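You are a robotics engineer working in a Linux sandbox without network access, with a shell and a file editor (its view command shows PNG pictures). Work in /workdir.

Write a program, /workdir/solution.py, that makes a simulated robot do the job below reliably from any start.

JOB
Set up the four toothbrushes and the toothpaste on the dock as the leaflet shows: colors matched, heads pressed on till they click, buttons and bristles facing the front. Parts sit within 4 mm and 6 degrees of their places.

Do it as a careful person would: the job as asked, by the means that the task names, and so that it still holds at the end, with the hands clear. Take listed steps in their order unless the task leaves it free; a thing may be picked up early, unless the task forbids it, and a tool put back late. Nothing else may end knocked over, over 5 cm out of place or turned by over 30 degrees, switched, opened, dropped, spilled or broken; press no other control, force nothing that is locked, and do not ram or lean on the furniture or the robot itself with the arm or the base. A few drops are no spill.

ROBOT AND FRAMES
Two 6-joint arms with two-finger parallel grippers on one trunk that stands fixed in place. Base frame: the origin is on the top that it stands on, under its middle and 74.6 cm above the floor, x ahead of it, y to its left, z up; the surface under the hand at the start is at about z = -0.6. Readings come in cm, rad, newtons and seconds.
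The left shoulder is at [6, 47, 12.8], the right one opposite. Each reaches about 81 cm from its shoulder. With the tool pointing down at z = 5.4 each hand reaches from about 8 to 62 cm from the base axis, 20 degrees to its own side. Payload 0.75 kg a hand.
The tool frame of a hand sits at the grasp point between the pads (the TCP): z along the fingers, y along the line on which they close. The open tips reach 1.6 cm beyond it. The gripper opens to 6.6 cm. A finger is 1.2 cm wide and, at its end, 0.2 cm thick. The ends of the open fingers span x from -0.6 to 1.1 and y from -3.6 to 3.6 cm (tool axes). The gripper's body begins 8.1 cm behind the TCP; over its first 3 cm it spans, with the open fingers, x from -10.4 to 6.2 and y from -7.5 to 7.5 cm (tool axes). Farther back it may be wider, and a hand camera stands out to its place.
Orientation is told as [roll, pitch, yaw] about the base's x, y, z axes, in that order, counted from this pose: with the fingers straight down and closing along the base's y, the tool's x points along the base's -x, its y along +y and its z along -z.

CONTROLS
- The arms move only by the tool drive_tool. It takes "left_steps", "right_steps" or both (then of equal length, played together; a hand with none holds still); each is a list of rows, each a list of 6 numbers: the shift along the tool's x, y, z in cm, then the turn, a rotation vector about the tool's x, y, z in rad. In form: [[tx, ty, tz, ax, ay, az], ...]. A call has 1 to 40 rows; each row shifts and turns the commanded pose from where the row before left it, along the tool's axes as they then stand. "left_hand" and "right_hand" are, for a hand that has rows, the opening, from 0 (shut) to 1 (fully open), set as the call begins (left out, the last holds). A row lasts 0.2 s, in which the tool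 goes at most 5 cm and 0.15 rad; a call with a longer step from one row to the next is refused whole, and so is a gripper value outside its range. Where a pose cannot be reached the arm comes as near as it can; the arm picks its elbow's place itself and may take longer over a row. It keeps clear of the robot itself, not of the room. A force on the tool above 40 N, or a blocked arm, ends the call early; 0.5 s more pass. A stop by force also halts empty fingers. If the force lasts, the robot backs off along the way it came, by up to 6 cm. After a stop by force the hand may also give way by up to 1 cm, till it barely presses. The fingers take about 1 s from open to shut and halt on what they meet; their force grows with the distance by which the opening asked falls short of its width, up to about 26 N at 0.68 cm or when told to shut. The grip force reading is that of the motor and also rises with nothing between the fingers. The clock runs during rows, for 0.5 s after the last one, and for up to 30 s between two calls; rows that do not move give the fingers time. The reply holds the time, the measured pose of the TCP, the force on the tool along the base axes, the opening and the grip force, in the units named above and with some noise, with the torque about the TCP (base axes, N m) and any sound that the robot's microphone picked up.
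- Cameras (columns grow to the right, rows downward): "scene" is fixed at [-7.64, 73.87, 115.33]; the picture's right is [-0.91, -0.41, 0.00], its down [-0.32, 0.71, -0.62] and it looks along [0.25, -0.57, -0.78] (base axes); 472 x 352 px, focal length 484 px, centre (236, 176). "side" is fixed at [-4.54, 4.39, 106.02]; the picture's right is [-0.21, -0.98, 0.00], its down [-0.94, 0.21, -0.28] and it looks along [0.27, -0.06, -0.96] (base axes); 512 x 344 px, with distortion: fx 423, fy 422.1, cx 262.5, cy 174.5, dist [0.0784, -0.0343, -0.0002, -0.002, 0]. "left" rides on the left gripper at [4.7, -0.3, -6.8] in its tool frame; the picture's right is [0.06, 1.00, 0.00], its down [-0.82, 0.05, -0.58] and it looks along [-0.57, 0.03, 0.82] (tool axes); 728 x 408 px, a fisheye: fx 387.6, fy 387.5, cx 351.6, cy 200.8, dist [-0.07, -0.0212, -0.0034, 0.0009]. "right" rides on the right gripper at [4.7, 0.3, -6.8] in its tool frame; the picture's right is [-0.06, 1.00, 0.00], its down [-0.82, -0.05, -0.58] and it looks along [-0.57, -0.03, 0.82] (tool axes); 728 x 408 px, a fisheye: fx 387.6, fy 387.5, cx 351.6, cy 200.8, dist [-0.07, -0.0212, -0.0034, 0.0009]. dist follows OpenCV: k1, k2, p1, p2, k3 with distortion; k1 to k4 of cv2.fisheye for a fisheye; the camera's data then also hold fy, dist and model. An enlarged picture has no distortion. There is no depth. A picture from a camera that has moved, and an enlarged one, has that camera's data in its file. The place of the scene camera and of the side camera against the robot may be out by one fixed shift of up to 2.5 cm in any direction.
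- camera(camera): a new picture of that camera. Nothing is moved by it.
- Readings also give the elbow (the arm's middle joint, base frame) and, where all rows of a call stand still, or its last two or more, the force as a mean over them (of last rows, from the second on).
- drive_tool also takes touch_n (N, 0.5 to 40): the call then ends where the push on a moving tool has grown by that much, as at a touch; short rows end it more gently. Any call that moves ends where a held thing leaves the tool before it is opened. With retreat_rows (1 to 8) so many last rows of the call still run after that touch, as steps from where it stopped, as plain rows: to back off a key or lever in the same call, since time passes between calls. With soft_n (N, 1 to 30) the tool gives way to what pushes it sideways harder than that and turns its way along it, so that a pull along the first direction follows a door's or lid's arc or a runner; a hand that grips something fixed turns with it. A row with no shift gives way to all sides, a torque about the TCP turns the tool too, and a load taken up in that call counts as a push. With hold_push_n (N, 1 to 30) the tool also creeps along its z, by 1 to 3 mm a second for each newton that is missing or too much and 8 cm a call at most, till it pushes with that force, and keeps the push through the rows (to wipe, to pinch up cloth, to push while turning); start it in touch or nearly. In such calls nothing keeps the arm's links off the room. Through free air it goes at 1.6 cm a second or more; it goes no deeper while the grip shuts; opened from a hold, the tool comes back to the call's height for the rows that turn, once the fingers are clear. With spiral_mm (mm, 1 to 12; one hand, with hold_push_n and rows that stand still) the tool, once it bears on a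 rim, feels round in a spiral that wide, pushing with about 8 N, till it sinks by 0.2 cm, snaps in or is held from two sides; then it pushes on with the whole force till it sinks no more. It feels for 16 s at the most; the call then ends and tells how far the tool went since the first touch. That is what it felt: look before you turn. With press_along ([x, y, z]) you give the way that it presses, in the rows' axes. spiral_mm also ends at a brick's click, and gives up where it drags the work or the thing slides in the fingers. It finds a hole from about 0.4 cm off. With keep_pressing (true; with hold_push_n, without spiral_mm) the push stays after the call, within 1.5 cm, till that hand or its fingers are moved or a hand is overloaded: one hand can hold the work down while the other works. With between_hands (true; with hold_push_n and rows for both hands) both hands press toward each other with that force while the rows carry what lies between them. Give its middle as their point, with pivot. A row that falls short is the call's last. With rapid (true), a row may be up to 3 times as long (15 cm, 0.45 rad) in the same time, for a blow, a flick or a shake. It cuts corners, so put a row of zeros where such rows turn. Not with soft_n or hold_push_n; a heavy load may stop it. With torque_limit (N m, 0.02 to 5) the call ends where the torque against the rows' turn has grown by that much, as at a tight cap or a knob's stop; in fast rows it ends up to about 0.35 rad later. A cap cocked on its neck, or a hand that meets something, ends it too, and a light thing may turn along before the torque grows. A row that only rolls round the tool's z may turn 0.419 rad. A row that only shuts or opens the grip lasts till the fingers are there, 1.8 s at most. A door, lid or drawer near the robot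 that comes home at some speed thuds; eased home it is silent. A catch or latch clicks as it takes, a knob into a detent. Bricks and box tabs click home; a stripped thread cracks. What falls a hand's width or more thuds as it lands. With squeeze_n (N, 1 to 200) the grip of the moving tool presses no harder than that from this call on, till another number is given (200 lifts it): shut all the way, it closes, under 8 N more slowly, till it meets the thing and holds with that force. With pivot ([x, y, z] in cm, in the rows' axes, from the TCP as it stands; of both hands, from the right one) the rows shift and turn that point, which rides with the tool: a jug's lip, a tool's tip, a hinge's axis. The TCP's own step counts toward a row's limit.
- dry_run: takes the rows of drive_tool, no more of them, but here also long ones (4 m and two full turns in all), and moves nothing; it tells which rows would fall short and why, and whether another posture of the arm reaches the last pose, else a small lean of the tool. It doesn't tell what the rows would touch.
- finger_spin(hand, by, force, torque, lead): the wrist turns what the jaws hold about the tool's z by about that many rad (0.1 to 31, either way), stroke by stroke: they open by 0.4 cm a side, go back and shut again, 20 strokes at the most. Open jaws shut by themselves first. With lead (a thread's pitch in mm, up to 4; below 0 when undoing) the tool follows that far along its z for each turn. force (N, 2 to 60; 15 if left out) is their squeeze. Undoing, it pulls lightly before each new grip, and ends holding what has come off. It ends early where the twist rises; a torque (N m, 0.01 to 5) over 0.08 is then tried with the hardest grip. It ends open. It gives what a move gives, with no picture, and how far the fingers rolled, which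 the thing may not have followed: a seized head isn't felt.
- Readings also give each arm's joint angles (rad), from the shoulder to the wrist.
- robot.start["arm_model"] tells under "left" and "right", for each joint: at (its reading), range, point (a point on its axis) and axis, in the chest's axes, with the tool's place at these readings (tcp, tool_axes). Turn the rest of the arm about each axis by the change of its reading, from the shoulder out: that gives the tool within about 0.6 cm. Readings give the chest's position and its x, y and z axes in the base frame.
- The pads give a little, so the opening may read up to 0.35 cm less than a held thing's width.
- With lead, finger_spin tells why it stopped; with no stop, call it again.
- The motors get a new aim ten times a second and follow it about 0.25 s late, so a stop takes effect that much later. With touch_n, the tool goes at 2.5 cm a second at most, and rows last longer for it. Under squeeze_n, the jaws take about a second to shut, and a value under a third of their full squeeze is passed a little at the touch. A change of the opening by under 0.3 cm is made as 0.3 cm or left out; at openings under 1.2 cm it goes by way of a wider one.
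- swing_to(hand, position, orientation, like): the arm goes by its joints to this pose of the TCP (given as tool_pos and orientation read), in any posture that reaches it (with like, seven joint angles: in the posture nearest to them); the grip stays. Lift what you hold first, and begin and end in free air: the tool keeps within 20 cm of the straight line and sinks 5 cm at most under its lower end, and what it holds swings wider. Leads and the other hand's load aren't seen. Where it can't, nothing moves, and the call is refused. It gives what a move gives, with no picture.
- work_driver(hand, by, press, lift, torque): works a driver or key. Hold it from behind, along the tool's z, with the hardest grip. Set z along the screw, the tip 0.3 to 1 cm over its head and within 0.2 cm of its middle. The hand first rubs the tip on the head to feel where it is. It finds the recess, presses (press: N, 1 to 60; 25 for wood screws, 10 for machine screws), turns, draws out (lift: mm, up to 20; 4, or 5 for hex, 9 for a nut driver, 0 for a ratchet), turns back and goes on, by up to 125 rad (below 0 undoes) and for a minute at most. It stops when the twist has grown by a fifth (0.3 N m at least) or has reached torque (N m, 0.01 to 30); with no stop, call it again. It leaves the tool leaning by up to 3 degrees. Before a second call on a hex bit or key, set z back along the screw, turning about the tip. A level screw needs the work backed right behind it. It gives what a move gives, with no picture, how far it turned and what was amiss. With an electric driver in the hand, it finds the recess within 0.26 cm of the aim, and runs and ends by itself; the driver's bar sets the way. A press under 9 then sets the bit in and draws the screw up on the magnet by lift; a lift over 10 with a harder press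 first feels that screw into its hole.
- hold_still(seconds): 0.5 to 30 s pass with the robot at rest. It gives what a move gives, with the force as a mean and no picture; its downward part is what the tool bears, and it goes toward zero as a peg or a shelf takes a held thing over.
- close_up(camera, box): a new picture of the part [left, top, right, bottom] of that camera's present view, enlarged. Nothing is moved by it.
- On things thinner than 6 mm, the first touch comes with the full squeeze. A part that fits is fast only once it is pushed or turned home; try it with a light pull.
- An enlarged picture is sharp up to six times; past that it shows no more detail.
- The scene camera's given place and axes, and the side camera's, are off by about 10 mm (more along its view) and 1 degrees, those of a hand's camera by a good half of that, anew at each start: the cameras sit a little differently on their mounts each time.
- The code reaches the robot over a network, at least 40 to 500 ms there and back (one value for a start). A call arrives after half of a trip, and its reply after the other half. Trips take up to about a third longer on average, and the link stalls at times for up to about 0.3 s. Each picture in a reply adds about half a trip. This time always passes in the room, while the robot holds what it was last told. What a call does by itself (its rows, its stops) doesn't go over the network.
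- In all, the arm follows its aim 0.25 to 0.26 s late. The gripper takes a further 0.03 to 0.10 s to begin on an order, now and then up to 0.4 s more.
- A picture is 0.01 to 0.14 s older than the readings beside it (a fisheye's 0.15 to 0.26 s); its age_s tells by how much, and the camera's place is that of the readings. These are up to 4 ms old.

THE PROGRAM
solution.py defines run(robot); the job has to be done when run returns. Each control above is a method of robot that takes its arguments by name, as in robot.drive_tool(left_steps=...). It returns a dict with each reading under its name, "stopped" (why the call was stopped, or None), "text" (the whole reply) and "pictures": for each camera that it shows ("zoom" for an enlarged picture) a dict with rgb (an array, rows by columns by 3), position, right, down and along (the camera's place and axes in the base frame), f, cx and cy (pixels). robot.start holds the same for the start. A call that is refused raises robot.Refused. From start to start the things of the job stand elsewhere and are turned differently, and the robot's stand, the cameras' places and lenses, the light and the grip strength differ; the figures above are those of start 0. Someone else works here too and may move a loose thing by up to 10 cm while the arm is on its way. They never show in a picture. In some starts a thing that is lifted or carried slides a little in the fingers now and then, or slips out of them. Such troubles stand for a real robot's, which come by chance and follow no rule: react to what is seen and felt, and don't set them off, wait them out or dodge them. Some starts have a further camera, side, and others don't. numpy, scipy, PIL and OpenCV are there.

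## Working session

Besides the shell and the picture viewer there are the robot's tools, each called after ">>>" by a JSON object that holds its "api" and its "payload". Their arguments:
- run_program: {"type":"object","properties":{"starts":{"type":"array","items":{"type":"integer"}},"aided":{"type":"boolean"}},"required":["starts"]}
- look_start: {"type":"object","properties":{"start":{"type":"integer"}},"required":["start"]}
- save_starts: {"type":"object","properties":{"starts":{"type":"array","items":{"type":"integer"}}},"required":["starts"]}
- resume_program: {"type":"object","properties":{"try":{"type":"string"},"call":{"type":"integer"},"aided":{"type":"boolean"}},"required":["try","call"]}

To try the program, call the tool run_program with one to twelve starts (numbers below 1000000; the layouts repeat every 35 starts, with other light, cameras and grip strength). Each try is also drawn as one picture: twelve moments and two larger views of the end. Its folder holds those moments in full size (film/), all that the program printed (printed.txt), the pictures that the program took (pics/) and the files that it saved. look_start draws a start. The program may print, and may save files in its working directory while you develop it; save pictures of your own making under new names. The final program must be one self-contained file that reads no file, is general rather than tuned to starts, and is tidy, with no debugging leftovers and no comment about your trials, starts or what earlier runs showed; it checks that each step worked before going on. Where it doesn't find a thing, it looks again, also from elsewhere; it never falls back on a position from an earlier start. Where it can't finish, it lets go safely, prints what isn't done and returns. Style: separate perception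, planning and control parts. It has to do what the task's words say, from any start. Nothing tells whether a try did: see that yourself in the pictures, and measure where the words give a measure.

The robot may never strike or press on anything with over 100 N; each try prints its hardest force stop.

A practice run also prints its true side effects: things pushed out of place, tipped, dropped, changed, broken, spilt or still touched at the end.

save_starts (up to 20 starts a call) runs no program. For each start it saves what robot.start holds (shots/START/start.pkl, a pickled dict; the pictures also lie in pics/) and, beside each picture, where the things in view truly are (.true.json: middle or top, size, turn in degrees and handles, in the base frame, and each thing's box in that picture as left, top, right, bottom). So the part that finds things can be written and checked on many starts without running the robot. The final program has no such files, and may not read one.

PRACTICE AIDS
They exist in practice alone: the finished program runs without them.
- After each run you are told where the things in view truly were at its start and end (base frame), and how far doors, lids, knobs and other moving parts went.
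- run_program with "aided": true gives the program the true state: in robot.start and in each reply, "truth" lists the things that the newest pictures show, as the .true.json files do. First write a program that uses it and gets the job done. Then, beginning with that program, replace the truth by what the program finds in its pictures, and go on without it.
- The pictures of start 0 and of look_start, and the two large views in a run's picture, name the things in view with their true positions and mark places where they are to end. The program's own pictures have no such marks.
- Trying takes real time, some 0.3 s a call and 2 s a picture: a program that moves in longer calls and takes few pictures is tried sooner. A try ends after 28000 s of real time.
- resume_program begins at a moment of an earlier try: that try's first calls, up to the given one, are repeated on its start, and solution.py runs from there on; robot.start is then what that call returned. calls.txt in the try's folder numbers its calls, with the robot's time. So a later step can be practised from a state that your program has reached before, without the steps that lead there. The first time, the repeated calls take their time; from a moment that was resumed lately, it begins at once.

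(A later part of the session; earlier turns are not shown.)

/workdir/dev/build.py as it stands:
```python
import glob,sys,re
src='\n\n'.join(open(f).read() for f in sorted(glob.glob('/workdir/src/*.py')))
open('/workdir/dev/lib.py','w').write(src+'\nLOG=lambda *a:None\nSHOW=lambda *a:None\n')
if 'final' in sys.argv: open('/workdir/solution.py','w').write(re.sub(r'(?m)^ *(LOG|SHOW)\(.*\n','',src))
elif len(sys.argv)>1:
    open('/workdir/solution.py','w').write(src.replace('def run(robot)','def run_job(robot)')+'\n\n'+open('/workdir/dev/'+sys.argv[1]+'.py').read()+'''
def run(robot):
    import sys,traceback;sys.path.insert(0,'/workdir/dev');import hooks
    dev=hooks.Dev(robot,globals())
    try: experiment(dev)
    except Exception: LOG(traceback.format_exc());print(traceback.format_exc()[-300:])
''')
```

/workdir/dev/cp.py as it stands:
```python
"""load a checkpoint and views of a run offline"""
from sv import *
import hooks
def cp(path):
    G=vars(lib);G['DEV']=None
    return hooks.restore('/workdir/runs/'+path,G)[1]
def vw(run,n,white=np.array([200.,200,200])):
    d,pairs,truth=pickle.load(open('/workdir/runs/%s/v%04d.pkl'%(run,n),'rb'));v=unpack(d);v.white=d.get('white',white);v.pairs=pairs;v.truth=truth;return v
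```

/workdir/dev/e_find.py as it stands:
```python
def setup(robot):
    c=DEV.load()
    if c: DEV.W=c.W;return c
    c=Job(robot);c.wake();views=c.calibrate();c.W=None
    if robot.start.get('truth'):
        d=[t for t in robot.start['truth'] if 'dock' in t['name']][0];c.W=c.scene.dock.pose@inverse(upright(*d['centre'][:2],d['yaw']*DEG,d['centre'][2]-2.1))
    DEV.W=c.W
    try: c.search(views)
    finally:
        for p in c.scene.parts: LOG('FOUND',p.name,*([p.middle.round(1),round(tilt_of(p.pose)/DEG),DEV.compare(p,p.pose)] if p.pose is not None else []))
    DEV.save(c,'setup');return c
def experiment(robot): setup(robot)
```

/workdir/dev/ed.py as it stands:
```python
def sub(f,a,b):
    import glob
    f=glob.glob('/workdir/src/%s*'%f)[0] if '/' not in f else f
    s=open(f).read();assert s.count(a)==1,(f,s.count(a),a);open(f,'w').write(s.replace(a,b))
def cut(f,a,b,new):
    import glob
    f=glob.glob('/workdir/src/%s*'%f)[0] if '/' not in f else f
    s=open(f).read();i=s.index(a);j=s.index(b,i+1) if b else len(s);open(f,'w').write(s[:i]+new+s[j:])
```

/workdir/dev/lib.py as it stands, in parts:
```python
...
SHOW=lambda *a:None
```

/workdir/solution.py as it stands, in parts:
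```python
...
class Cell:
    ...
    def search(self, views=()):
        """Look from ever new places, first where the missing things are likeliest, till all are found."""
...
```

```bash
cd /workdir && python3 dev/build.py && time python3 dev/mock.py '045_start22' && python3 dev/build.py e_drop && cat dev/drops.txt dev/limit.txt && df -h /workdir | tail -1 && du -sh runs
```

```text
045_start22 sim 864 cpu 25 {'PICK': 17, 'TWIST': 6, 'SETBACK': 0} {'handle': 0.7, 'ring': 0.9, 'head': 5.7, 'cover': 1.1, 'toothpaste': 0.3} []
[0.4,1.1,1.1,0.5,0.2]
5000,14
/dev/vda        252G   34G   48G  42% /
32G	runs
real	0m27.108s
user	0m25.475s
sys	0m0.593s
```

```bash
cd /workdir && du -sh runs/045_start22/* | sort -h | tail -3; for d in runs/0[0-3]* runs/040* runs/041* runs/042* runs/043* runs/044*; do rm -rf $d/pics; done; du -sh runs; df -h /workdir | tail -1
```

```text
1.5M	runs/045_start22/film.png
3.0M	runs/045_start22/film
241M	runs/045_start22/pics
19G	runs
/dev/vda        252G   20G   62G  25% /
```

>>> {"api": "run_program", "payload": {"starts": [32,22,23,57,58,67,44,48], "aided": true}}

```text
start 32: the program ran to its end; ended at 2064 s after 1092 calls; force stops 0; side effects: none; picture: runs/046_start32/film.png
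truly, at the start (base frame, cm): charging dock middle [31.9, 12.0, 1.4], turned -140.0 degrees; toothbrush handle middle [27.2, 40.8, 6.8], turned -61.0 degrees; marker ring middle [31.1, -28.1, 1.1], turned -93.0 degrees; head cover middle [16.7, -17.1, 3.5], turned 24.0 degrees; toothbrush handle middle [33.0, 30.7, 6.8], turned -118.0 degrees; marker ring middle [31.6, -17.1, 1.1], turned -93.0 degrees; head cover middle [45.8, -26.5, 3.5], turned -146.0 degrees; toothbrush handle middle [45.3, 42.2, 6.8], turned -82.0 degrees; marker ring middle [30.8, -33.6, 1.1], turned -93.0 degrees; head cover middle [48.9, -9.3, 3.5], turned 21.0 degrees; toothbrush handle middle [52.8, 30.9, 6.8], turned -59.0 degrees; marker ring middle [31.4, -22.6, 1.1], turned -93.0 degrees; head cover middle [5.5, -32.7, 3.5], turned -86.0 degrees; toothpaste dispenser middle [23.6, 33.3, 6.4], turned -57.0 degrees; brush head middle [25.9, -22.3, 3.9], turned -93.0 degrees; brush head middle [25.4, -33.3, 3.9], turned -93.0 degrees
truly, at the end (base frame, cm): charging dock middle [31.9, 12.0, 1.4], turned -140.0 degrees; toothbrush handle middle [41.5, 20.1, 8.2], turned -142.0 degrees; marker ring middle [41.5, 20.0, 13.3], turned -119.0 degrees; head cover middle [41.5, 20.0, 17.8], turned 28.0 degrees; toothbrush handle middle [36.9, 16.2, 8.2], turned -140.0 degrees; marker ring middle [36.9, 16.2, 13.3], turned -113.0 degrees; head cover middle [32.4, 12.3, 17.8], turned -97.0 degrees; toothbrush handle middle [32.3, 12.3, 8.2], turned -139.0 degrees; marker ring middle [32.3, 12.3, 13.3], turned -90.0 degrees; head cover middle [27.7, 8.5, 17.8], turned 11.0 degrees; toothbrush handle middle [27.7, 8.5, 8.2], turned -139.0 degrees; marker ring middle [27.8, 8.6, 13.3],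 turned -162.0 degrees; head cover middle [36.9, 16.3, 17.8], turned -35.0 degrees; toothpaste dispenser middle [22.6, 4.2, 7.8], turned 54.0 degrees; brush head middle [41.5, 20.1, 17.4], turned -140.0 degrees; brush head middle [36.9, 16.2, 17.5], turned -138.0 degrees
Trying anew: dropped blue ring
Trying anew: dropped pink head
Trying anew: no posture serves
Trying anew: dropped clear cov
Trying anew: the clear cover did not go home
END

start 22: the program ran to its end; ended at 2105 s after 1120 calls; force stops 0; side effects: none; picture: runs/046_start22/film.png
truly, at the start (base frame, cm): charging dock middle [33.4, -0.8, 1.9], turned -90.0 degrees; toothbrush handle middle [23.5, 29.9, 7.3], turned -103.0 degrees; marker ring middle [33.5, -33.2, 1.6], turned -91.0 degrees; head cover middle [43.7, -13.7, 4.0], turned 145.0 degrees; toothbrush handle middle [18.1, 11.0, 7.3], turned -81.0 degrees; marker ring middle [33.7, -22.2, 1.6], turned -91.0 degrees; head cover middle [15.1, -1.6, 4.0], turned -22.0 degrees; toothbrush handle middle [36.5, 35.9, 7.3], turned -100.0 degrees; marker ring middle [33.4, -38.6, 1.6], turned -91.0 degrees; head cover middle [48.6, -32.9, 4.0], turned 72.0 degrees; toothbrush handle middle [24.4, 19.5, 7.3], turned -114.0 degrees; marker ring middle [33.6, -27.7, 1.6], turned -91.0 degrees; head cover middle [15.3, -21.0, 4.0], turned 132.0 degrees; toothpaste dispenser middle [20.8, -2.8, 6.9], turned 14.0 degrees; brush head middle [28.1, -27.6, 4.4], turned -91.0 degrees; brush head middle [25.2, -50.1, 0.6], turned -78.0 degrees
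truly, at the end (base frame, cm): charging dock middle [33.4, -0.8, 1.9], turned -90.0 degrees; toothbrush handle middle [33.4, 11.7, 8.7], turned -88.0 degrees; marker ring middle [33.4, 11.7, 13.8], turned 159.0 degrees; head cover middle [33.4, -0.3, 18.3], turned 88.0 degrees; toothbrush handle middle [33.4, 5.7, 8.7], turned -88.0 degrees; marker ring middle [33.4, 5.7, 13.8], turned -159.0 degrees; head cover middle [33.4, 11.7, 18.3], turned -60.0 degrees; toothbrush handle middle [33.4, -0.3, 8.7], turned -89.0 degrees; marker ring middle [33.4, -0.3, 13.8], turned -179.0 degrees; head cover middle [33.4, 5.7, 18.3], turned -97.0 degrees; toothbrush handle middle [33.4, -6.3, 8.7], turned -89.0 degrees; marker ring middle [33.4, -6.3, 13.8], turned 35.0 degrees; head cover middle [33.4, -6.3, 18.3], turned -14.0 degrees; toothpaste dispenser middle [33.4, -13.0, 8.3], turned 82.0 degrees; brush head middle [33.4, 11.7, 18.0], turned -91.0 degrees; brush head middle [33.4, 5.7, 17.9], turned -91.0 degrees
Trying anew: dropped blue hand
Trying anew: dropped orange ri
Trying anew: dropped blue head
Trying anew: the pink head has swung in the fingers
Trying anew: no posture serves
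END

start 23: the program ran to its end; ended at 2524 s after 1174 calls; force stops 0; side effects: none; picture: runs/046_start23/film.png
truly, at the start (base frame, cm): charging dock middle [37.1, 3.0, 1.3], turned 96.0 degrees; toothbrush handle middle [33.2, 24.0, 6.7], turned -56.0 degrees; marker ring middle [33.6, -34.0, 0.9], turned -105.0 degrees; head cover middle [14.5, -8.9, 3.4], turned -179.0 degrees; toothbrush handle middle [21.7, 22.7, 6.7], turned -118.0 degrees; marker ring middle [36.5, -23.4, 0.9], turned -105.0 degrees; head cover middle [17.7, -14.7, 3.4], turned -37.0 degrees; toothbrush handle middle [25.5, 32.5, 6.7], turned -76.0 degrees; marker ring middle [32.2, -39.4, 0.9], turned -105.0 degrees; head cover middle [48.4, -14.2, 3.4], turned -104.0 degrees; toothbrush handle middle [35.1, 33.8, 6.7], turned -102.0 degrees; marker ring middle [35.0, -28.7, 0.9], turned -105.0 degrees; head cover middle [52.0, -20.0, 3.4], turned 61.0 degrees; toothpaste dispenser middle [46.3, 17.5, 6.3], turned -3.0 degrees; brush head middle [29.7, -27.3, 3.8], turned -105.0 degrees; brush head middle [28.9, -35.9, 0.7], turned 51.0 degrees
truly, at the end (base frame, cm): charging dock middle [37.1, 3.0, 1.3], turned 96.0 degrees; toothbrush handle middle [38.4, -9.4, 8.1], turned 98.0 degrees; marker ring middle [38.5, -9.4, 13.1], turned -119.0 degrees; head cover middle [38.4, -9.5, 17.7], turned 95.0 degrees; toothbrush handle middle [37.9, -3.5, 8.1], turned 97.0 degrees; marker ring middle [37.9, -3.5, 13.1], turned -145.0 degrees; head cover middle [37.1, 2.5, 17.7], turned -9.0 degrees; toothbrush handle middle [37.2, 2.4, 8.1], turned 96.0 degrees; marker ring middle [37.2, 2.4, 13.1], turned 137.0 degrees; head cover middle [37.8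, -3.6, 17.7], turned -114.0 degrees; toothbrush handle middle [36.5, 8.4, 8.1], turned 97.0 degrees; marker ring middle [36.6, 8.5, 13.1], turned -169.0 degrees; head cover middle [36.5, 8.4, 17.7], turned 14.0 degrees; toothpaste dispenser middle [35.8, 15.2, 7.7], turned -27.0 degrees; brush head middle [38.4, -9.4, 17.3], turned 97.0 degrees; brush head middle [37.9, -3.5, 17.3], turned 95.0 degrees
Trying anew: dropped orange ha
Trying anew: dropped green rin
Trying anew: dropped orange he
Trying anew: the clear cover did not go home
Trying anew: the clear cover did not go home
END

start 57: the program ran to its end; ended at 2363 s after 1229 calls; force stops 0; side effects: none; picture: runs/046_start57/film.png
truly, at the start (base frame, cm): charging dock middle [33.4, -0.8, 1.7], turned -90.0 degrees; toothbrush handle middle [23.5, 29.9, 7.1], turned -103.0 degrees; marker ring middle [33.5, -33.1, 1.4], turned -91.0 degrees; head cover middle [43.7, -13.7, 3.8], turned 145.0 degrees; toothbrush handle middle [18.1, 11.0, 7.1], turned -81.0 degrees; marker ring middle [33.7, -22.1, 1.4], turned -91.0 degrees; head cover middle [15.1, -1.6, 3.8], turned -22.0 degrees; toothbrush handle middle [36.5, 35.9, 7.1], turned -100.0 degrees; marker ring middle [33.4, -38.6, 1.4], turned -91.0 degrees; head cover middle [48.6, -32.8, 3.8], turned 72.0 degrees; toothbrush handle middle [24.4, 19.5, 7.1], turned -114.0 degrees; marker ring middle [33.6, -27.6, 1.4], turned -91.0 degrees; head cover middle [15.3, -20.9, 3.8], turned 132.0 degrees; toothpaste dispenser middle [20.8, -2.8, 6.7], turned 14.0 degrees; brush head middle [28.1, -27.5, 4.2], turned -91.0 degrees; brush head middle [25.2, -50.1, 0.4], turned -78.0 degrees
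truly, at the end (base frame, cm): charging dock middle [33.4, -0.8, 1.7], turned -90.0 degrees; toothbrush handle middle [33.4, 11.7, 8.5], turned -90.0 degrees; marker ring middle [33.4, 11.7, 13.6], turned 10.0 degrees; head cover middle [33.4, 5.7, 18.1], turned -107.0 degrees; toothbrush handle middle [33.4, 5.7, 8.5], turned -91.0 degrees; marker ring middle [33.4, 5.7, 13.6], turned -170.0 degrees; head cover middle [33.3, 11.7, 18.1], turned -49.0 degrees; toothbrush handle middle [33.4, -0.3, 8.5], turned -89.0 degrees; marker ring middle [33.3, -0.3, 13.6], turned -175.0 degrees; head cover middle [33.4, -0.4, 18.1], turned -178.0 degrees; toothbrush handle middle [33.4, -6.4, 8.5], turned -89.0 degrees; marker ring middle [33.4, -6.3, 13.6], turned -120.0 degrees; head cover middle [33.4, -6.3, 18.1], turned 63.0 degrees; toothpaste dispenser middle [33.5, -13.0, 8.1], turned 130.0 degrees; brush head middle [33.4, 11.7, 17.8], turned -91.0 degrees; brush head middle [33.4, 5.7, 17.7], turned -92.0 degrees
Trying anew: dropped green han
Trying anew: dropped blue ring
Trying anew: dropped orange he
Trying anew: no posture serves
Trying anew: dropped teal toot
END

start 58: the program ran to its end; ended at 1976 s after 1146 calls; force stops 0; side effects: none; picture: runs/046_start58/film.png
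truly, at the start (base frame, cm): charging dock middle [37.1, 3.0, 1.8], turned 96.0 degrees; toothbrush handle middle [33.2, 24.0, 7.2], turned -56.0 degrees; marker ring middle [33.6, -34.0, 1.5], turned -105.0 degrees; head cover middle [14.5, -8.9, 3.9], turned -179.0 degrees; toothbrush handle middle [21.7, 22.7, 7.2], turned -118.0 degrees; marker ring middle [36.5, -23.4, 1.5], turned -105.0 degrees; head cover middle [17.7, -14.7, 3.9], turned -37.0 degrees; toothbrush handle middle [25.5, 32.5, 7.2], turned -76.0 degrees; marker ring middle [32.2, -39.4, 1.5], turned -105.0 degrees; head cover middle [48.4, -14.2, 3.9], turned -104.0 degrees; toothbrush handle middle [35.1, 33.8, 7.2], turned -102.0 degrees; marker ring middle [35.0, -28.7, 1.5], turned -105.0 degrees; head cover middle [52.0, -20.0, 3.9], turned 61.0 degrees; toothpaste dispenser middle [46.3, 17.5, 6.8], turned -3.0 degrees; brush head middle [29.7, -27.3, 4.3], turned -105.0 degrees; brush head middle [28.9, -35.9, 1.3], turned 51.0 degrees
truly, at the end (base frame, cm): charging dock middle [37.1, 3.0, 1.8], turned 96.0 degrees; toothbrush handle middle [38.5, -9.4, 8.6], turned 97.0 degrees; marker ring middle [38.5, -9.4, 13.7], turned -145.0 degrees; head cover middle [37.1, 2.5, 18.2], turned -143.0 degrees; toothbrush handle middle [37.8, -3.5, 8.6], turned 95.0 degrees; marker ring middle [37.9, -3.5, 13.7], turned -161.0 degrees; head cover middle [36.5, 8.5, 18.2], turned -6.0 degrees; toothbrush handle middle [37.1, 2.5, 8.6], turned 97.0 degrees; marker ring middle [37.2, 2.4, 13.7], turned -135.0 degrees; head cover middle [38.4, -9.4, 18.2], turned -95.0 degrees; toothbrush handle middle [36.5, 8.4, 8.6], turned 95.0 degrees; marker ring middle [36.6, 8.4, 13.7], turned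 -19.0 degrees; head cover middle [37.8, -3.5, 18.2], turned -69.0 degrees; toothpaste dispenser middle [35.8, 15.1, 8.2], turned -16.0 degrees; brush head middle [38.5, -9.4, 17.8], turned 95.0 degrees; brush head middle [37.8, -3.5, 17.9], turned 96.0 degrees
Trying anew: dropped orange ri
Trying anew: dropped blue ring
Trying anew: dropped orange he
Trying anew: dropped blue head
Trying anew: the blue head does not go on
Trying anew: dropped clear cov
END

start 67: the program ran to its end; ended at 1956 s after 1074 calls; force stops 0; side effects: none; picture: runs/046_start67/film.png
truly, at the start (base frame, cm): charging dock middle [31.9, 12.0, 1.5], turned -140.0 degrees; toothbrush handle middle [27.2, 40.8, 6.9], turned -61.0 degrees; marker ring middle [31.1, -28.1, 1.1], turned -93.0 degrees; head cover middle [16.7, -17.1, 3.6], turned 24.0 degrees; toothbrush handle middle [33.0, 30.7, 6.9], turned -118.0 degrees; marker ring middle [31.6, -17.1, 1.1], turned -93.0 degrees; head cover middle [45.8, -26.5, 3.6], turned -146.0 degrees; toothbrush handle middle [45.3, 42.2, 6.9], turned -82.0 degrees; marker ring middle [30.8, -33.6, 1.1], turned -93.0 degrees; head cover middle [48.9, -9.3, 3.6], turned 21.0 degrees; toothbrush handle middle [52.8, 30.9, 6.9], turned -59.0 degrees; marker ring middle [31.4, -22.6, 1.1], turned -93.0 degrees; head cover middle [5.5, -32.7, 3.6], turned -86.0 degrees; toothpaste dispenser middle [23.6, 33.3, 6.5], turned -57.0 degrees; brush head middle [25.9, -22.3, 4.0], turned -93.0 degrees; brush head middle [25.4, -33.3, 4.0], turned -93.0 degrees
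truly, at the end (base frame, cm): charging dock middle [31.9, 12.0, 1.5], turned -140.0 degrees; toothbrush handle middle [41.5, 20.1, 8.3], turned -141.0 degrees; marker ring middle [41.5, 20.1, 13.3], turned -115.0 degrees; head cover middle [41.4, 20.1, 17.9], turned 20.0 degrees; toothbrush handle middle [36.9, 16.2, 8.3], turned -141.0 degrees; marker ring middle [36.9, 16.2, 13.3], turned -112.0 degrees; head cover middle [27.7, 8.5, 17.9], turned -73.0 degrees; toothbrush handle middle [32.2, 12.4, 8.3], turned -140.0 degrees; marker ring middle [32.2, 12.4, 13.3], turned -92.0 degrees; head cover middle [32.2, 12.4, 17.9], turned 135.0 degrees; toothbrush handle middle [27.7, 8.5, 8.3], turned -138.0 degrees; marker ring middle [27.7, 8.5, 13.3], turned -151.0 degrees; head cover middle [36.8, 16.3, 17.9], turned -96.0 degrees; toothpaste dispenser middle [22.6, 4.2, 7.9], turned -126.0 degrees; brush head middle [41.5, 20.1, 17.5], turned -139.0 degrees; brush head middle [36.9, 16.2, 17.5], turned -141.0 degrees
Trying anew: dropped pink hand
Trying anew: dropped blue ring
Trying anew: dropped pink ring
Trying anew: dropped orange he
Trying anew: the clear cover did not go home
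Trying anew: the clear cover did not go home
END

start 44: the program ran to its end; ended at 2548 s after 1234 calls; force stops 0; side effects: none; picture: runs/046_start44/film.png
truly, at the start (base frame, cm): charging dock middle [30.1, 7.1, 1.2], turned -88.0 degrees; toothbrush handle middle [18.4, 32.9, 6.6], turned -115.0 degrees; marker ring middle [26.7, -27.7, 0.8], turned -91.0 degrees; head cover middle [2.1, -31.6, 3.3], turned -40.0 degrees; toothbrush handle middle [18.0, 28.0, 6.6], turned -92.0 degrees; marker ring middle [26.8, -16.7, 0.8], turned -91.0 degrees; head cover middle [43.3, -18.7, 3.3], turned -144.0 degrees; toothbrush handle middle [25.1, 44.6, 6.6], turned -76.0 degrees; marker ring middle [26.6, -33.2, 0.8], turned -91.0 degrees; head cover middle [10.7, -34.0, 3.3], turned -124.0 degrees; toothbrush handle middle [20.4, 22.3, 6.6], turned -112.0 degrees; marker ring middle [26.7, -22.2, 0.8], turned -91.0 degrees; head cover middle [48.3, -36.2, 3.3], turned 149.0 degrees; toothpaste dispenser middle [40.1, 5.9, 6.2], turned -62.0 degrees; brush head middle [19.1, -20.4, 0.3], turned -125.0 degrees; brush head middle [21.1, -33.1, 3.7], turned -91.0 degrees
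truly, at the end (base frame, cm): charging dock middle [30.1, 7.1, 1.2], turned -88.0 degrees; toothbrush handle middle [29.8, 19.6, 8.0], turned -88.0 degrees; marker ring middle [29.8, 19.6, 13.0], turned -71.0 degrees; head cover middle [30.1, 7.6, 17.6], turned -116.0 degrees; toothbrush handle middle [29.9, 13.6, 8.0], turned -89.0 degrees; marker ring middle [29.9, 13.7, 13.0], turned -107.0 degrees; head cover middle [29.7, 19.6, 17.6], turned 35.0 degrees; toothbrush handle middle [30.2, 7.6, 8.0], turned -86.0 degrees; marker ring middle [30.2, 7.6, 13.0], turned -158.0 degrees; head cover middle [29.9, 13.7, 17.6], turned 137.0 degrees; toothbrush handle middle [30.3, 1.6, 8.0], turned -88.0 degrees; marker ring middle [30.3, 1.6, 13.0], turned 170.0 degrees; head cover middle [30.3, 1.6, 17.6], turned 142.0 degrees; toothpaste dispenser middle [30.4, -5.2, 7.6], turned -60.0 degrees; brush head middle [29.8, 19.6, 17.2], turned -88.0 degrees; brush head middle [29.9, 13.6, 17.2], turned -89.0 degrees
Trying anew: dropped pink ring
Trying anew: the pink ring does not sit well in the fingers
Trying anew: dropped orange ri
Trying anew: dropped green hea
Trying anew: the fingers missed the green head
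Trying anew: the green head is not where it was
END

start 48: the program ran to its end; ended at 2251 s after 1331 calls; force stops 0; side effects: none; picture: runs/046_start48/film.png
truly, at the start (base frame, cm): charging dock middle [20.8, 4.1, 1.7], turned -42.0 degrees; toothbrush handle middle [13.0, 27.7, 7.1], turned -115.0 degrees; marker ring middle [43.9, -28.7, 1.4], turned -84.0 degrees; head cover middle [3.8, -27.9, 3.8], turned 123.0 degrees; toothbrush handle middle [18.8, 26.6, 7.1], turned -65.0 degrees; marker ring middle [42.7, -17.8, 1.4], turned -84.0 degrees; head cover middle [10.9, -19.7, 3.8], turned -162.0 degrees; toothbrush handle middle [32.4, 39.7, 7.1], turned -50.0 degrees; marker ring middle [44.4, -34.2, 1.4], turned -84.0 degrees; head cover middle [21.5, -41.3, 3.8], turned 32.0 degrees; toothbrush handle middle [26.0, 24.2, 7.1], turned -92.0 degrees; marker ring middle [43.3, -23.2, 1.4], turned -84.0 degrees; head cover middle [6.2, -15.9, 3.8], turned 119.0 degrees; toothpaste dispenser middle [4.2, 34.3, 6.7], turned -90.0 degrees; brush head middle [37.8, -23.8, 4.2], turned -84.0 degrees; brush head middle [38.7, -38.2, 0.4], turned -114.0 degrees
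truly, at the end (base frame, cm): charging dock middle [20.8, 4.0, 1.7], turned -42.0 degrees; toothbrush handle middle [11.5, 12.4, 8.5], turned -44.0 degrees; marker ring middle [11.5, 12.3, 13.6], turned -116.0 degrees; head cover middle [24.9, 0.3, 18.1], turned 31.0 degrees; toothbrush handle middle [16.0, 8.4, 8.5], turned -42.0 degrees; marker ring middle [15.9, 8.4, 13.6], turned -17.0 degrees; head cover middle [16.0, 8.4, 18.1], turned 144.0 degrees; toothbrush handle middle [20.5, 4.4, 8.5], turned -40.0 degrees; marker ring middle [20.5, 4.4, 13.6], turned -105.0 degrees; head cover middle [11.5, 12.5, 18.1], turned 55.0 degrees; toothbrush handle middle [24.9, 0.4, 8.5], turned -41.0 degrees; marker ring middle [24.9, 0.4, 13.6], turned -116.0 degrees; head cover middle [20.4, 4.5, 18.1], turned 72.0 degrees; toothpaste dispenser middle [29.9, -4.1, 8.1], turned 7.0 degrees; brush head middle [11.5, 12.4, 17.7], turned -45.0 degrees; brush head middle [16.0, 8.4, 17.7], turned -40.0 degrees
Trying anew: dropped orange ha
Trying anew: dropped pink ring
Trying anew: dropped green hea
Trying anew: dropped clear cov
Trying anew: the clear cover does not go on
Trying anew: the clear cover does not go on
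Trying anew: the clear cover does not go on
END
```

```bash
cd /workdir && cp -r src /tmp/src_046 && PYTHONPATH=dev python3 - <<'E'
from ed import sub,cut
sub('15',"WORK_AREA = (-6, -68), (66, 58)\n","WORK_AREA, AHEAD = ((-6, -68), (66, 58)), np.array([30.0, 0, 0])  # what the arms can reach, and where to look first\n")
sub('80',"self.scene.dock, [], np.array([31.0, 4, 0])","self.scene.dock, [], AHEAD")
sub('80',"points - [30, 0, 0]","points - AHEAD")
E
cat > dev/lint.py <<'E'
"""unused and undefined names in solution.py"""
import ast,builtins,collections,sys,re
src=open('/workdir/solution.py').read();tree=ast.parse(src)
loads=collections.Counter(n.id for n in ast.walk(tree) if isinstance(n,ast.Name) and isinstance(n.ctx,ast.Load))
attrs=collections.Counter(n.attr for n in ast.walk(tree) if isinstance(n,ast.Attribute) and isinstance(n.ctx,ast.Load))
top=set()
for n in tree.body:
    if isinstance(n,(ast.FunctionDef,ast.ClassDef)): top.add(n.name)
    elif isinstance(n,(ast.Import,ast.ImportFrom)): top|={(a.asname or a.name) for a in n.names}
    else: top|={m.id for m in ast.walk(n) if isinstance(m,ast.Name) and isinstance(m.ctx,ast.Store)}
print('unused top',[t for t in top if not loads[t]])
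print('unused attrs',{n.attr for n in ast.walk(tree) if isinstance(n,ast.Attribute) and isinstance(n.ctx,ast.Store) and not attrs[n.attr]})
funcs=[f for n in tree.body for f in ([n] if isinstance(n,ast.FunctionDef) else n.body if isinstance(n,ast.ClassDef) else []) if isinstance(f,ast.FunctionDef)]
print('unused methods',[f.name for f in funcs if f.name not in top and not attrs[f.name] and not f.name.startswith('__')])
for f in funcs:
    st={m.id for m in ast.walk(f) if isinstance(m,ast.Name) and isinstance(m.ctx,ast.Store)}|{m.arg for m in ast.walk(f) if isinstance(m,ast.arg)}|{m.name for m in ast.walk(f) if isinstance(m,(ast.FunctionDef,ast.ExceptHandler)) and m is not f and m.name}
    ld={m.id for m in ast.walk(f) if isinstance(m,ast.Name) and isinstance(m.ctx,ast.Load)}
    if st-ld-{'_','self'}: print('unused in',f.name,st-ld-{'_','self'})
    if ld-st-top-set(dir(builtins)): print('UNDEFINED in',f.name,ld-st-top-set(dir(builtins)))
    if st&top: print('shadow in',f.name,st&top)
print('long funcs',[(f.name,f.end_lineno-f.lineno) for f in funcs if f.end_lineno-f.lineno>30])
L=src.split('\n');print(len(L),'lines; longest',max(map(len,L)),'over 120:',sum(len(l)>120 for l in L))
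print([l for l in L if re.search(r'LOG|SHOW|DEV|trial|truth',l)])
E
python3 dev/build.py final && python3 dev/lint.py
```

```text
unused top ['run']
unused attrs set()
unused methods []
shadow in hides {'hidden'}
unused in scan_outlines {'score'}
long funcs [('path', 31), ('calibrate', 46), ('search', 31), ('seat', 41)]
2311 lines; longest 131 over 120: 23
[]
```

```bash
cd /workdir && for r in runs/046_*; do echo $r $(grep -m1 "CHECKPOINT setup" $r/log.txt) "| searches:" $(ls $r | grep -c _search) "| hunch" $(grep -c hunch $r/log.txt) "|" $(tail -1 $r/log.txt); grep -h "ODD" $r/log.txt | grep -v snap | cut -c1-200 | head -3; done; grep -h SETBACK runs/046_start48/log.txt runs/046_start23/log.txt runs/046_start67/log.txt runs/046_start32/log.txt
```

```text
runs/046_start22 139 265.2 45 CHECKPOINT setup | searches: 27 | hunch 2 | 1120 2104.9 150 END []
 311  618.6    59 ODD drive_tool ['heard: thud']
 474  938.6    84 ODD drive_tool ['heard: thud']
 531 1048.7    92 ODD drive_tool ['heard: thud']
runs/046_start23 147 328.2 54 CHECKPOINT setup | searches: 42 | hunch 4 | 1174 2523.6 207 END []
 278  603.5    66 ODD drive_tool ['heard: thud']
 364  786.6    80 ODD drive_tool ['heard: thud']
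 473  978.5    96 ODD drive_tool ['heard: thud']
runs/046_start32 130 270.9 42 CHECKPOINT setup | searches: 23 | hunch 1 | 1092 2063.6 157 END []
 283  558.9    57 ODD drive_tool ['heard: thud']
runs/046_start44 138 307.5 44 CHECKPOINT setup | searches: 63 | hunch 1 | 1234 2547.9 194 END []
 451  973.4    83 ODD drive_tool ['heard: thud']
 667 1405.4   104 ODD drive_tool ['heard: thud']
runs/046_start48 112 194.0 40 CHECKPOINT setup | searches: 40 | hunch 3 | 1331 2251.4 243 END []
 129  224.2    42 ODD drive_tool ['heard: thud']
 358  635.4    72 ODD drive_tool ['heard: thud']
 601 1028.2   102 ODD drive_tool ['heard: thud']
runs/046_start57 115 227.3 38 CHECKPOINT setup | searches: 29 | hunch 2 | 1229 2363.2 202 END []
 177  348.9    43 ODD drive_tool ['heard: thud']
 328  648.9    58 ODD drive_tool ['heard: thud']
 669 1290.0   100 ODD drive_tool ['heard: thud']
runs/046_start58 185 380.3 86 CHECKPOINT setup | searches: 44 | hunch 1 | 1146 1975.5 192 END []
 333  639.3   101 ODD drive_tool ['heard: thud']
 438  810.6   117 ODD drive_tool ['heard: thud']
 721 1286.5   144 ODD drive_tool ['heard: thud']
runs/046_start67 143 280.8 39 CHECKPOINT setup | searches: 28 | hunch 4 | 1074 1955.6 146 END []
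 230  429.1    47 ODD drive_tool ['heard: thud']
 406  779.0    71 ODD drive_tool ['heard: thud']
 130  225.6    42 SETBACK dropped orange ha
 359  636.8    72 SETBACK dropped pink ring
 602 1029.4   102 SETBACK dropped green hea
 893 1487.6   132 SETBACK dropped clear cov
1024 1747.4   191 SETBACK the clear cover does not go on
1073 1818.6   201 SETBACK the clear cover does not go on
1130 1903.8   215 SETBACK the clear cover does not go on
 279  605.1    66 SETBACK dropped orange ha
 365  788.1    80 SETBACK dropped green rin
 474  979.9    96 SETBACK dropped orange he
 884 1893.1   139 SETBACK the clear cover did not go home
 903 1926.8   143 SETBACK the clear cover did not go home
 231  430.6    47 SETBACK dropped pink hand
 331  635.4    60 SETBACK dropped blue ring
 407  780.5    71 SETBACK dropped pink ring
 694 1285.7   105 SETBACK dropped orange he
 780 1446.1   114 SETBACK the clear cover did not go home
 911 1680.1   130 SETBACK the clear cover did not go home
 284  560.3    57 SETBACK dropped blue ring
 481  939.4    82 SETBACK dropped pink head
 727 1386.7   111 SETBACK no posture serves
 801 1532.0   122 SETBACK dropped clear cov
 878 1694.5   130 SETBACK the clear cover did not go home
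```

```bash
cd /workdir && cat dev/lg.sh; bash dev/lg.sh 046_start23 855 925 | cut -c1-220
```

```text
#!/bin/bash
# lg.sh run from to [exclude regex]
awk -v a=$2 -v b=$3 '$1>=a && $1<=b' /workdir/runs/$1/log.txt | grep -Ev "short|from|shut|ODD|front|CHECKP|${4:-zzzz}" | awk '{$2="";$3="";print}' | sed -E 's/([0-9]\.[0-9]{2})[0-9]+/\1/g; s/\[ /[/g; s/ \]/]/g; s/ +/ /g; s/(\b)0\./\1./g' | cut -c1-150
857 refit clear cover .65 .81 [-.25 -.35 .16] tilt .5 | T [-.05 -.24 .04] tilt 0
857 refit wood tray .88 .36 [-.06 .01 .04] tilt .1
858 refit clear cover .63 1.0 [.12 -.03 .02] tilt .4 | T [-.06 -.17 .07] tilt 0
858 PICK clear cover 1.60 right 1 pitch 27.56 [52.07 -20.11 3.11] [.30 .55 1.92 1.94 .73 -2.42]
861 refit clear cover .69 1.0 [-.00 .03 .06] tilt .2 | T [-.09 -.24 .01] tilt 0
862 at [.06 -.05 -.06 .00 .00 .00] [-9.9, -2.8, 3.9]
865 hold .75 .74 2.48 [.01 -.02 -.10 -.00 -.01 .00] | T [-.03 -.11 -.09] tilt 0
865 PUT clear cover True -140.0 hold 2.57 28.99 [1.31 .67 1.09 -1.10 1.04 1.53]
867 hold .71 .78 2.48 [.01 -.01 .07 -.00 .04 .00] | T [-.38 -.1 -.07] tilt 0
867 seat .80 .92 [-.03 -.06 .00] tilt .5 eye [-16.58 -10.55 6.84]
869 hold .78 .78 2.48 [-.02 -.01 .07 .00 .00 -.00] | T [-.57 -.08 -.09] tilt 2
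871 hold .73 .76 2.48 [-.01 -.00 -.03 -. -.00 .] | T [-.54 -.14 -.09] tilt 2
871 seat .0 .0 [. . .] tilt .5 eye [-9.12 -1.96 9.43]
871 over [-.08 .05 .12] [.15 .01 -.00]
873 hold .77 .78 2.48 [.00 -. .02 . .00 -.] | T [-.53 -.11 -.03] tilt 2
873 seat .0 .0 [. . .] tilt .5 eye [-9.16 -1.98 9.58]
873 over [-.05 .08 -.01] [.15 .01 -.00]
875 hold .76 .78 2.48 [.00 .00 -.03 -. -.02 .] | T [-.52 -.08 -.07] tilt 3
875 seat .0 .0 [. . .] tilt .5 eye [-9.09 -1.86 10.26]
875 over [-.14 -.05 -.75] [.15 .01 -.00]
877 hold .74 .76 2.48 [.01 -.00 -.06 -. -.01 .00] | T [-.42 -.08 -.05] tilt 2
877 seat .0 .0 [. . .] tilt .5 eye [-9.12 -1.92 9.55]
877 over [-.10 .04 -.04] [.15 .01 -.00]
879 hold .77 .78 2.48 [-.00 .00 .07 .00 .03 -.00] | T [-.46 -.06 -.05] tilt 2
879 down 6.95 [.24 -.05 6.84] tilt .2 [5.6, 19.2, 1.4]
881 hold .72 .78 2.48 [.00 .00 -.01 . -.00 -.] | T [-.46 -.12 -.11] tilt 2
881 down 2.75 [-.04 -.34 3.29] tilt .7 [2.8, 14.1, 2.9]
883 hold .74 .78 2.48 [-.01 -. .03 -.00 -.00 .00] | T [-.49 -.05 -.04] tilt 3
883 down 2.75 [.00 -.29 3.33] tilt 1.1 [-2.8, -9.7, .4]
884 SETBACK the clear cover did not go home
884 PUT clear cover True -140.0 hold 2.62 26.60 [1.32 .67 1.12 -1.16 1.04 1.58]
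886 hold .74 .78 2.48 [.03 .01 -.09 -.00 .02 .00] | T [-.38 -.16 -.13] tilt 5
886 seat .86 .95 [.03 .05 -.04] tilt .5 eye [-18.14 -13.15 6.30]
888 hold .77 .78 2.48 [-.03 -.01 .08 .00 -.02 -.00] | T [-.53 -.15 -.06] tilt 3
890 hold .70 .80 2.48 [-.01 .00 -.02 . .00 -.00] | T [-.48 -.16 -.1] tilt 2
890 seat .0 .0 [. . .] tilt .5 eye [-9.01 -1.86 9.53]
890 over [-.09 .03 .06] [.24 .05 -.00]
892 hold .72 .78 2.48 [-. . .03 -.00 .01 .00] | T [-.54 -.12 -.05] tilt 2
892 seat .0 .0 [. . .] tilt .5 eye [-9.00 -1.89 9.48]
892 over [-.11 .08 .11] [.24 .05 -.00]
894 hold .79 .78 2.48 [.01 -.00 .00 . -.00 -.00] | T [-.54 -.13 -.] tilt 2
894 seat .0 .0 [. . .] tilt .5 eye [-8.99 -1.84 9.74]
894 over [-.15 .04 -.13] [.24 .05 -.00]
896 hold .73 .76 2.48 [-.00 -. -.01 -. -.00 .] | T [-.56 -.1 -.06] tilt 2
896 seat .0 .0 [. . .] tilt .5 eye [-9.06 -1.89 9.48]
896 over [-.06 .09 .10] [.24 .05 -.00]
898 hold .76 .78 2.48 [.01 -.00 .00 . .00 -.] | T [-.49 -.14 -.04] tilt 2
898 down 6.95 [.29 -.05 6.97] tilt .6 [4.8, 16.8, .1]
900 hold .73 .78 2.48 [-.01 .00 .02 -.00 -.01 .00] | T [-.53 -.14 -.01] tilt 2
900 down 2.75 [.09 -.18 3.54] tilt .7 [3.5, 13.5, 2.3]
902 hold .70 .78 2.48 [.00 .00 -.01 -. -.00 .00] | T [-.46 -.08 -.02] tilt 3
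902 down 2.75 [.04 -.09 3.55] tilt 1.5 [1.8, 7.5, 4.2]
903 SETBACK the clear cover did not go home
903 PUT clear cover True -140.0 hold 2.62 26.89 [1.31 .67 1.12 -1.16 1.04 1.57]
905 hold .77 .74 2.48 [.04 .01 -.16 -.00 -.01 .00] | T [-.33 -.07 -.12] tilt 6
905 seat .88 .53 [-.02 -.04 .04] tilt .6 eye [-17.52 -8.22 11.00]
907 hold .77 .78 2.48 [-.03 -.01 .15 .00 .00 -.00] | T [-.43 -.15 -.01] tilt 1
909 hold .74 .78 2.48 [-.00 -.00 .03 . .00 -.00] | T [-.55 -.12 -.04] tilt 1
909 seat .0 .0 [. . .] tilt .6 eye [-8.99 -1.88 9.79]
909 over [-.22 .07 -.02] [.17 .11 -.00]
911 hold .68 .74 2.48 [.23 .00 .12 -. .00 .] | T [-.49 -.09 .24] tilt 1
911 seat .0 .0 [. . .] tilt .6 eye [-9.06 -1.90 9.68]
911 over [-.14 .11 .35] [.17 .11 -.00]
913 hold .66 .76 2.48 [.00 -.00 -.02 . -.00 .] | T [-.51 -.15 .2] tilt 1
913 seat .0 .0 [. . .] tilt .6 eye [-9.21 -1.80 10.28]
913 over [.02 .02 -.28] [.17 .11 -.00]
915 hold .73 .78 2.48 [-.23 -.00 -.10 -. .00 .] | T [-.5 -.14 .] tilt 1
915 down 6.95 [.17 .08 6.88] tilt 1.2 [5.8, 21.5, 1.7]
917 hold .72 .78 2.48 [-.00 .00 .01 -. -.01 .] | T [-.48 -.13 -.01] tilt 1
917 down 2.75 [.10 -.30 2.89] tilt .6 [5.2, 18.9, -.1]
918 hold .71 .78 2.48 [.00 . -.00 . .00 -.00] | T [-.48 -.13 -.01] tilt 1
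918 seat .85 .48 [.02 -.11 .01] tilt .6 eye [-9.38 -2.21 4.59]
918 over [-.04 .24 -.18] 0
920 hold .73 .78 2.48 [.00 -.00 -.04 .00 -.00 -.00] | T [-.47 -.11 -.02] tilt 1
920 seat .86 .45 [-.00 .00 -.00] tilt .7 eye [-9.55 -1.94 4.94]
920 over [.12 .04 -.60] 0
922 hold .70 .78 2.48 [-.00 .00 .00 -.00 -.00 .00] | T [-.47 -.1 -.1] tilt 2
922 seat .87 .46 [-.00 -.04 .00] tilt .7 eye [-9.53 -1.98 4.80]
922 over [.11 .00 -.47] 0
924 hold .73 .78 2.48 [.00 -.00 -.00 . .00 -.] | T [-.45 -.1 -.11] tilt 2
924 down 1.15 [-.12 .04 2.08] tilt 1.5 [-1.6, 3.1, 5.2]
```

```bash
cd /workdir && bash dev/lg.sh 046_start23 924 935 "hold"; echo; bash dev/lg.sh 046_start67 765 780 "hold|refit"; echo; bash dev/lg.sh 046_start67 895 911 "hold|refit"; echo; bash dev/lg.sh 046_start32 862 878 "hold|refit"; echo;  bash dev/lg.sh 046_start48 975 1024 "refit| seat"
```

```text
924 down 1.15 [-.12 .04 2.08] tilt 1.5 [-1.6, 3.1, 5.2]
926 down 1.15 [-.04 -.02 1.11] tilt 1.6 [.2, 2.8, 5.2]
927 seat .68 .79 [-.13 -.04 .04] tilt .8 eye [-9.51 -2.00 2.70]
927 over [-.07 -.01 .02] 0
932 seat .62 1.0 [.10 .15 -.03] tilt .8 eye [-18.06 1.53 9.31]
932 on seat clear cover .70 1.0 (array([-.04, .07, -.03, .01, .00, -.]), '| T [-.13 -.02 -.1] tilt 0') elev 16
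932 DONE clear cover [-.04 .07 -.03 .01 .00 -.] None
934 refit clear cover .74 1.0 [.04 -.49 .13] tilt .5 | T [-. -.12 -.21] tilt 0
935 refit clear cover .66 1.0 [.34 -.70 .03] tilt .3 | T [-.24 .15 .1] tilt 0
935 PICK clear cover .90 left 1 pitch 69.84 [18.16 -14.99 6.15] [-1.38 .85 .85 .00 1.07 .05]

766 at [.02 .10 -.10 -.00 -. -.00] [-2.5, 18.2, .4]
771 seat .79 1.0 [-.04 .07 .06] tilt .2 eye [-9.66 12.49 18.05]
775 seat .0 .0 [. . .] tilt .2 eye [-.34 8.56 16.18]
775 over [.02 .00 -.05] [-.10 .12 -.00]
777 down 6.95 [-.19 .21 6.93] tilt .2 [9.1, -4.5, 1.9]
779 down 2.75 [.05 .21 3.42] tilt .6 [2.6, -.3, 2.2]
780 SETBACK the clear cover did not go home

895 at [-.05 .05 -.11 -.00 . .00] [-6.5, -6.8, 4.5]
900 seat .90 .97 [-.04 .07 .13] tilt .3 eye [14.72 -18.35 9.76]
904 seat .0 .0 [. . .] tilt .3 eye [2.17 -9.07 10.60]
904 over [.02 -.01 -.07] [-.09 .12 .00]
906 down 6.95 [-.17 .08 7.02] tilt .4 [14.8, 19.3, 2.1]
908 down 2.75 [-.37 .02 3.42] tilt .4 [9.8, 13.5, 2.6]
910 down 2.75 [-.01 -.15 3.37] tilt .7 [6.9, 9.6, 2.5]
911 SETBACK the clear cover did not go home

865 seat .0 .0 [. . .] tilt .1 eye [2.60 -7.37 9.88]
865 over [.17 .03 .03] [-.10 .12 -.]
867 seat .0 .0 [. . .] tilt .1 eye [2.61 -7.31 10.38]
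867 over [.17 -.04 -.48] [-.10 .12 -.]
869 seat .0 .0 [. . .] tilt .1 eye [2.67 -7.29 10.04]
869 over [.12 -.05 -.14] [-.10 .12 -.]
871 seat .0 .0 [. . .] tilt .1 eye [2.75 -7.33 10.11]
871 over [.04 -.01 -.23] [-.10 .12 -.]
873 down 6.95 [-.22 .12 6.36] tilt .4 [16.1, 22.5, 3.6]
875 down 2.75 [-.14 -.09 3.28] tilt .9 [13.8, 17.8, 1.3]
877 down 2.75 [-.03 -.00 3.35] tilt 1.3 [5.0, 7.8, 1.3]
878 SETBACK the clear cover did not go home

975 hold .70 .71 2.43 [-.00 -.00 .01 . -.00 .] | T [-.62 -1.15 -.12] tilt 2
975 down 6.95 [-.03 -.08 7.39] tilt 2.0 [2.0, 10.5, 6.7]
977 hold .68 .71 2.43 [-. -.00 -.00 -. -.00 .00] | T [-.61 -1.24 -.07] tilt 1
977 over [.03 -.05 .15] [-.03 .03 -.]
979 hold .66 .69 2.43 [.16 .01 .06 -.00 .05 .00] | T [-.54 -1.08 -.04] tilt 0
979 over [.23 .20 .28] [-.03 .03 -.]
981 hold .72 .67 2.43 [.02 .00 -.03 -.00 .00 .00] | T [-.45 -1.01 .01] tilt 1
981 over [.05 .21 .43] [-.03 .03 -.]
983 hold .69 .66 2.43 [-.00 .00 .00 . -. -.00] | T [-.48 -1.02 -.04] tilt 1
983 over [.02 .09 .18] [-.03 .03 -.]
985 hold .73 .66 2.43 [-.01 -.00 .02 . -.00 .00] | T [-.51 -1.07 -.08] tilt 0
985 down 6.95 [.07 .25 7.55] tilt 2.6 [1.0, 7.4, 10.1]
987 hold .69 .67 2.43 [.00 -.00 -.00 . -.00 .00] | T [-.45 -1.08 -.07] tilt 1
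987 down 6.95 [.14 .35 7.54] tilt 1.4 [1.3, 8.6, 12.5]
989 hold .72 .66 2.43 [-.00 .00 -.00 . .00 -.00] | T [-.53 -1.03 -.12] tilt 2
989 over [.09 .05 .01] [-.17 -.11 -.]
991 hold .71 .66 2.43 [-.00 -.00 .01 . -.00 .] | T [-.5 -1.05 -.11] tilt 3
991 over [.10 -.09 -.17] [-.17 -.11 -.]
993 hold .72 .66 2.43 [.00 . -.01 -.00 .00 .00] | T [-.54 -.98 -.11] tilt 3
993 over [.18 -.00 .11] [-.17 -.11 -.]
995 hold .69 .69 2.43 [.00 -.00 .00 .00 -.01 .00] | T [-.51 -1.1 -.07] tilt 3
995 over [-.00 -.06 -.03] [-.17 -.11 -.]
997 hold .69 .69 2.43 [-.01 -.00 .02 . -.00 .00] | T [-.52 -1.11 -.08] tilt 3
997 down 6.95 [-.06 .04 7.54] tilt 1.5 [-.1, 10.5, 7.1]
999 hold .71 .71 2.43 [-.03 -.00 .03 .00 .00 -.] | T [-.57 -1.17 -.19] tilt 4
999 down 6.95 [-.00 .14 7.55] tilt 1.9 [-.6, 8.0, 9.3]
1001 hold .67 .69 2.43 [.01 .00 -.01 -. -.00 -.] | T [-.54 -1.14 -.07] tilt 2
1001 over [.02 -.05 .16] [-.12 .10 -.]
1003 hold .66 .71 2.43 [.01 .00 -.02 . -.00 -.00] | T [-.5 -1.09 -.09] tilt 2
1003 over [.06 .01 .24] [-.12 .10 -.]
1005 hold .67 .69 2.43 [.00 .00 .00 -. .00 -.00] | T [-.46 -1.04 -.01] tilt 2
1005 over [.10 -.04 .11] [-.12 .10 -.]
1007 hold .70 .69 2.43 [.00 -.00 -.00 -. -.00 .00] | T [-.55 -1.02 -.07] tilt 2
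1007 over [.11 -.02 .15] [-.12 .10 -.]
1009 hold .70 .71 2.43 [-.00 .00 .01 . -.00 -.00] | T [-.54 -1.12 -.07] tilt 3
1009 down 6.95 [-.14 .39 7.53] tilt .8 [.8, 8.2, 9.6]
1011 hold .67 .71 2.43 [-.00 -.00 .00 .00 -. .00] | T [-.51 -1.13 -.06] tilt 4
1011 down 6.95 [-.03 .55 7.52] tilt 1.6 [-.4, 6.6, 12.8]
1013 hold .66 .69 2.43 [.02 .00 -.04 -.00 .00 -.00] | T [-.5 -1.03 -.11] tilt 2
1013 over [.11 .08 .12] [-.28 -.28 -.]
1015 hold .69 .69 2.43 [-.01 -.00 .02 .00 -.00 .00] | T [-.55 -1.08 -.11] tilt 2
1015 over [.05 -.10 -.28] [-.28 -.28 -.]
1017 hold .69 .69 2.43 [-.00 .00 .00 . .00 -.00] | T [-.52 -1.03 -.08] tilt 2
1017 over [.08 -.04 -.05] [-.28 -.28 -.]
1019 hold .69 .69 2.43 [.00 -. -.00 -. .00 .] | T [-.48 -1.06 -.11] tilt 2
1019 over [.03 .05 .22] [-.28 -.28 -.]
1021 hold .69 .69 2.43 [. -.00 -.00 -.00 -.00 .00] | T [-.5 -1.1 -.08] tilt 3
1021 down 6.95 [-.33 -.23 7.35] tilt .2 [1.0, 12.2, 4.7]
1023 hold .68 .69 2.43 [.00 .00 -.00 . .00 -.00] | T [-.51 -1.02 -.08] tilt 3
1023 down 6.95 [-.31 -.19 7.35] tilt .6 [1.2, 11.2, 7.5]
1024 SETBACK the clear cover does not go on
1024 PUT clear cover True 100.0 hold 6.57 38.72 [1.44 .07 1.78 -.70 .49 .83]
```

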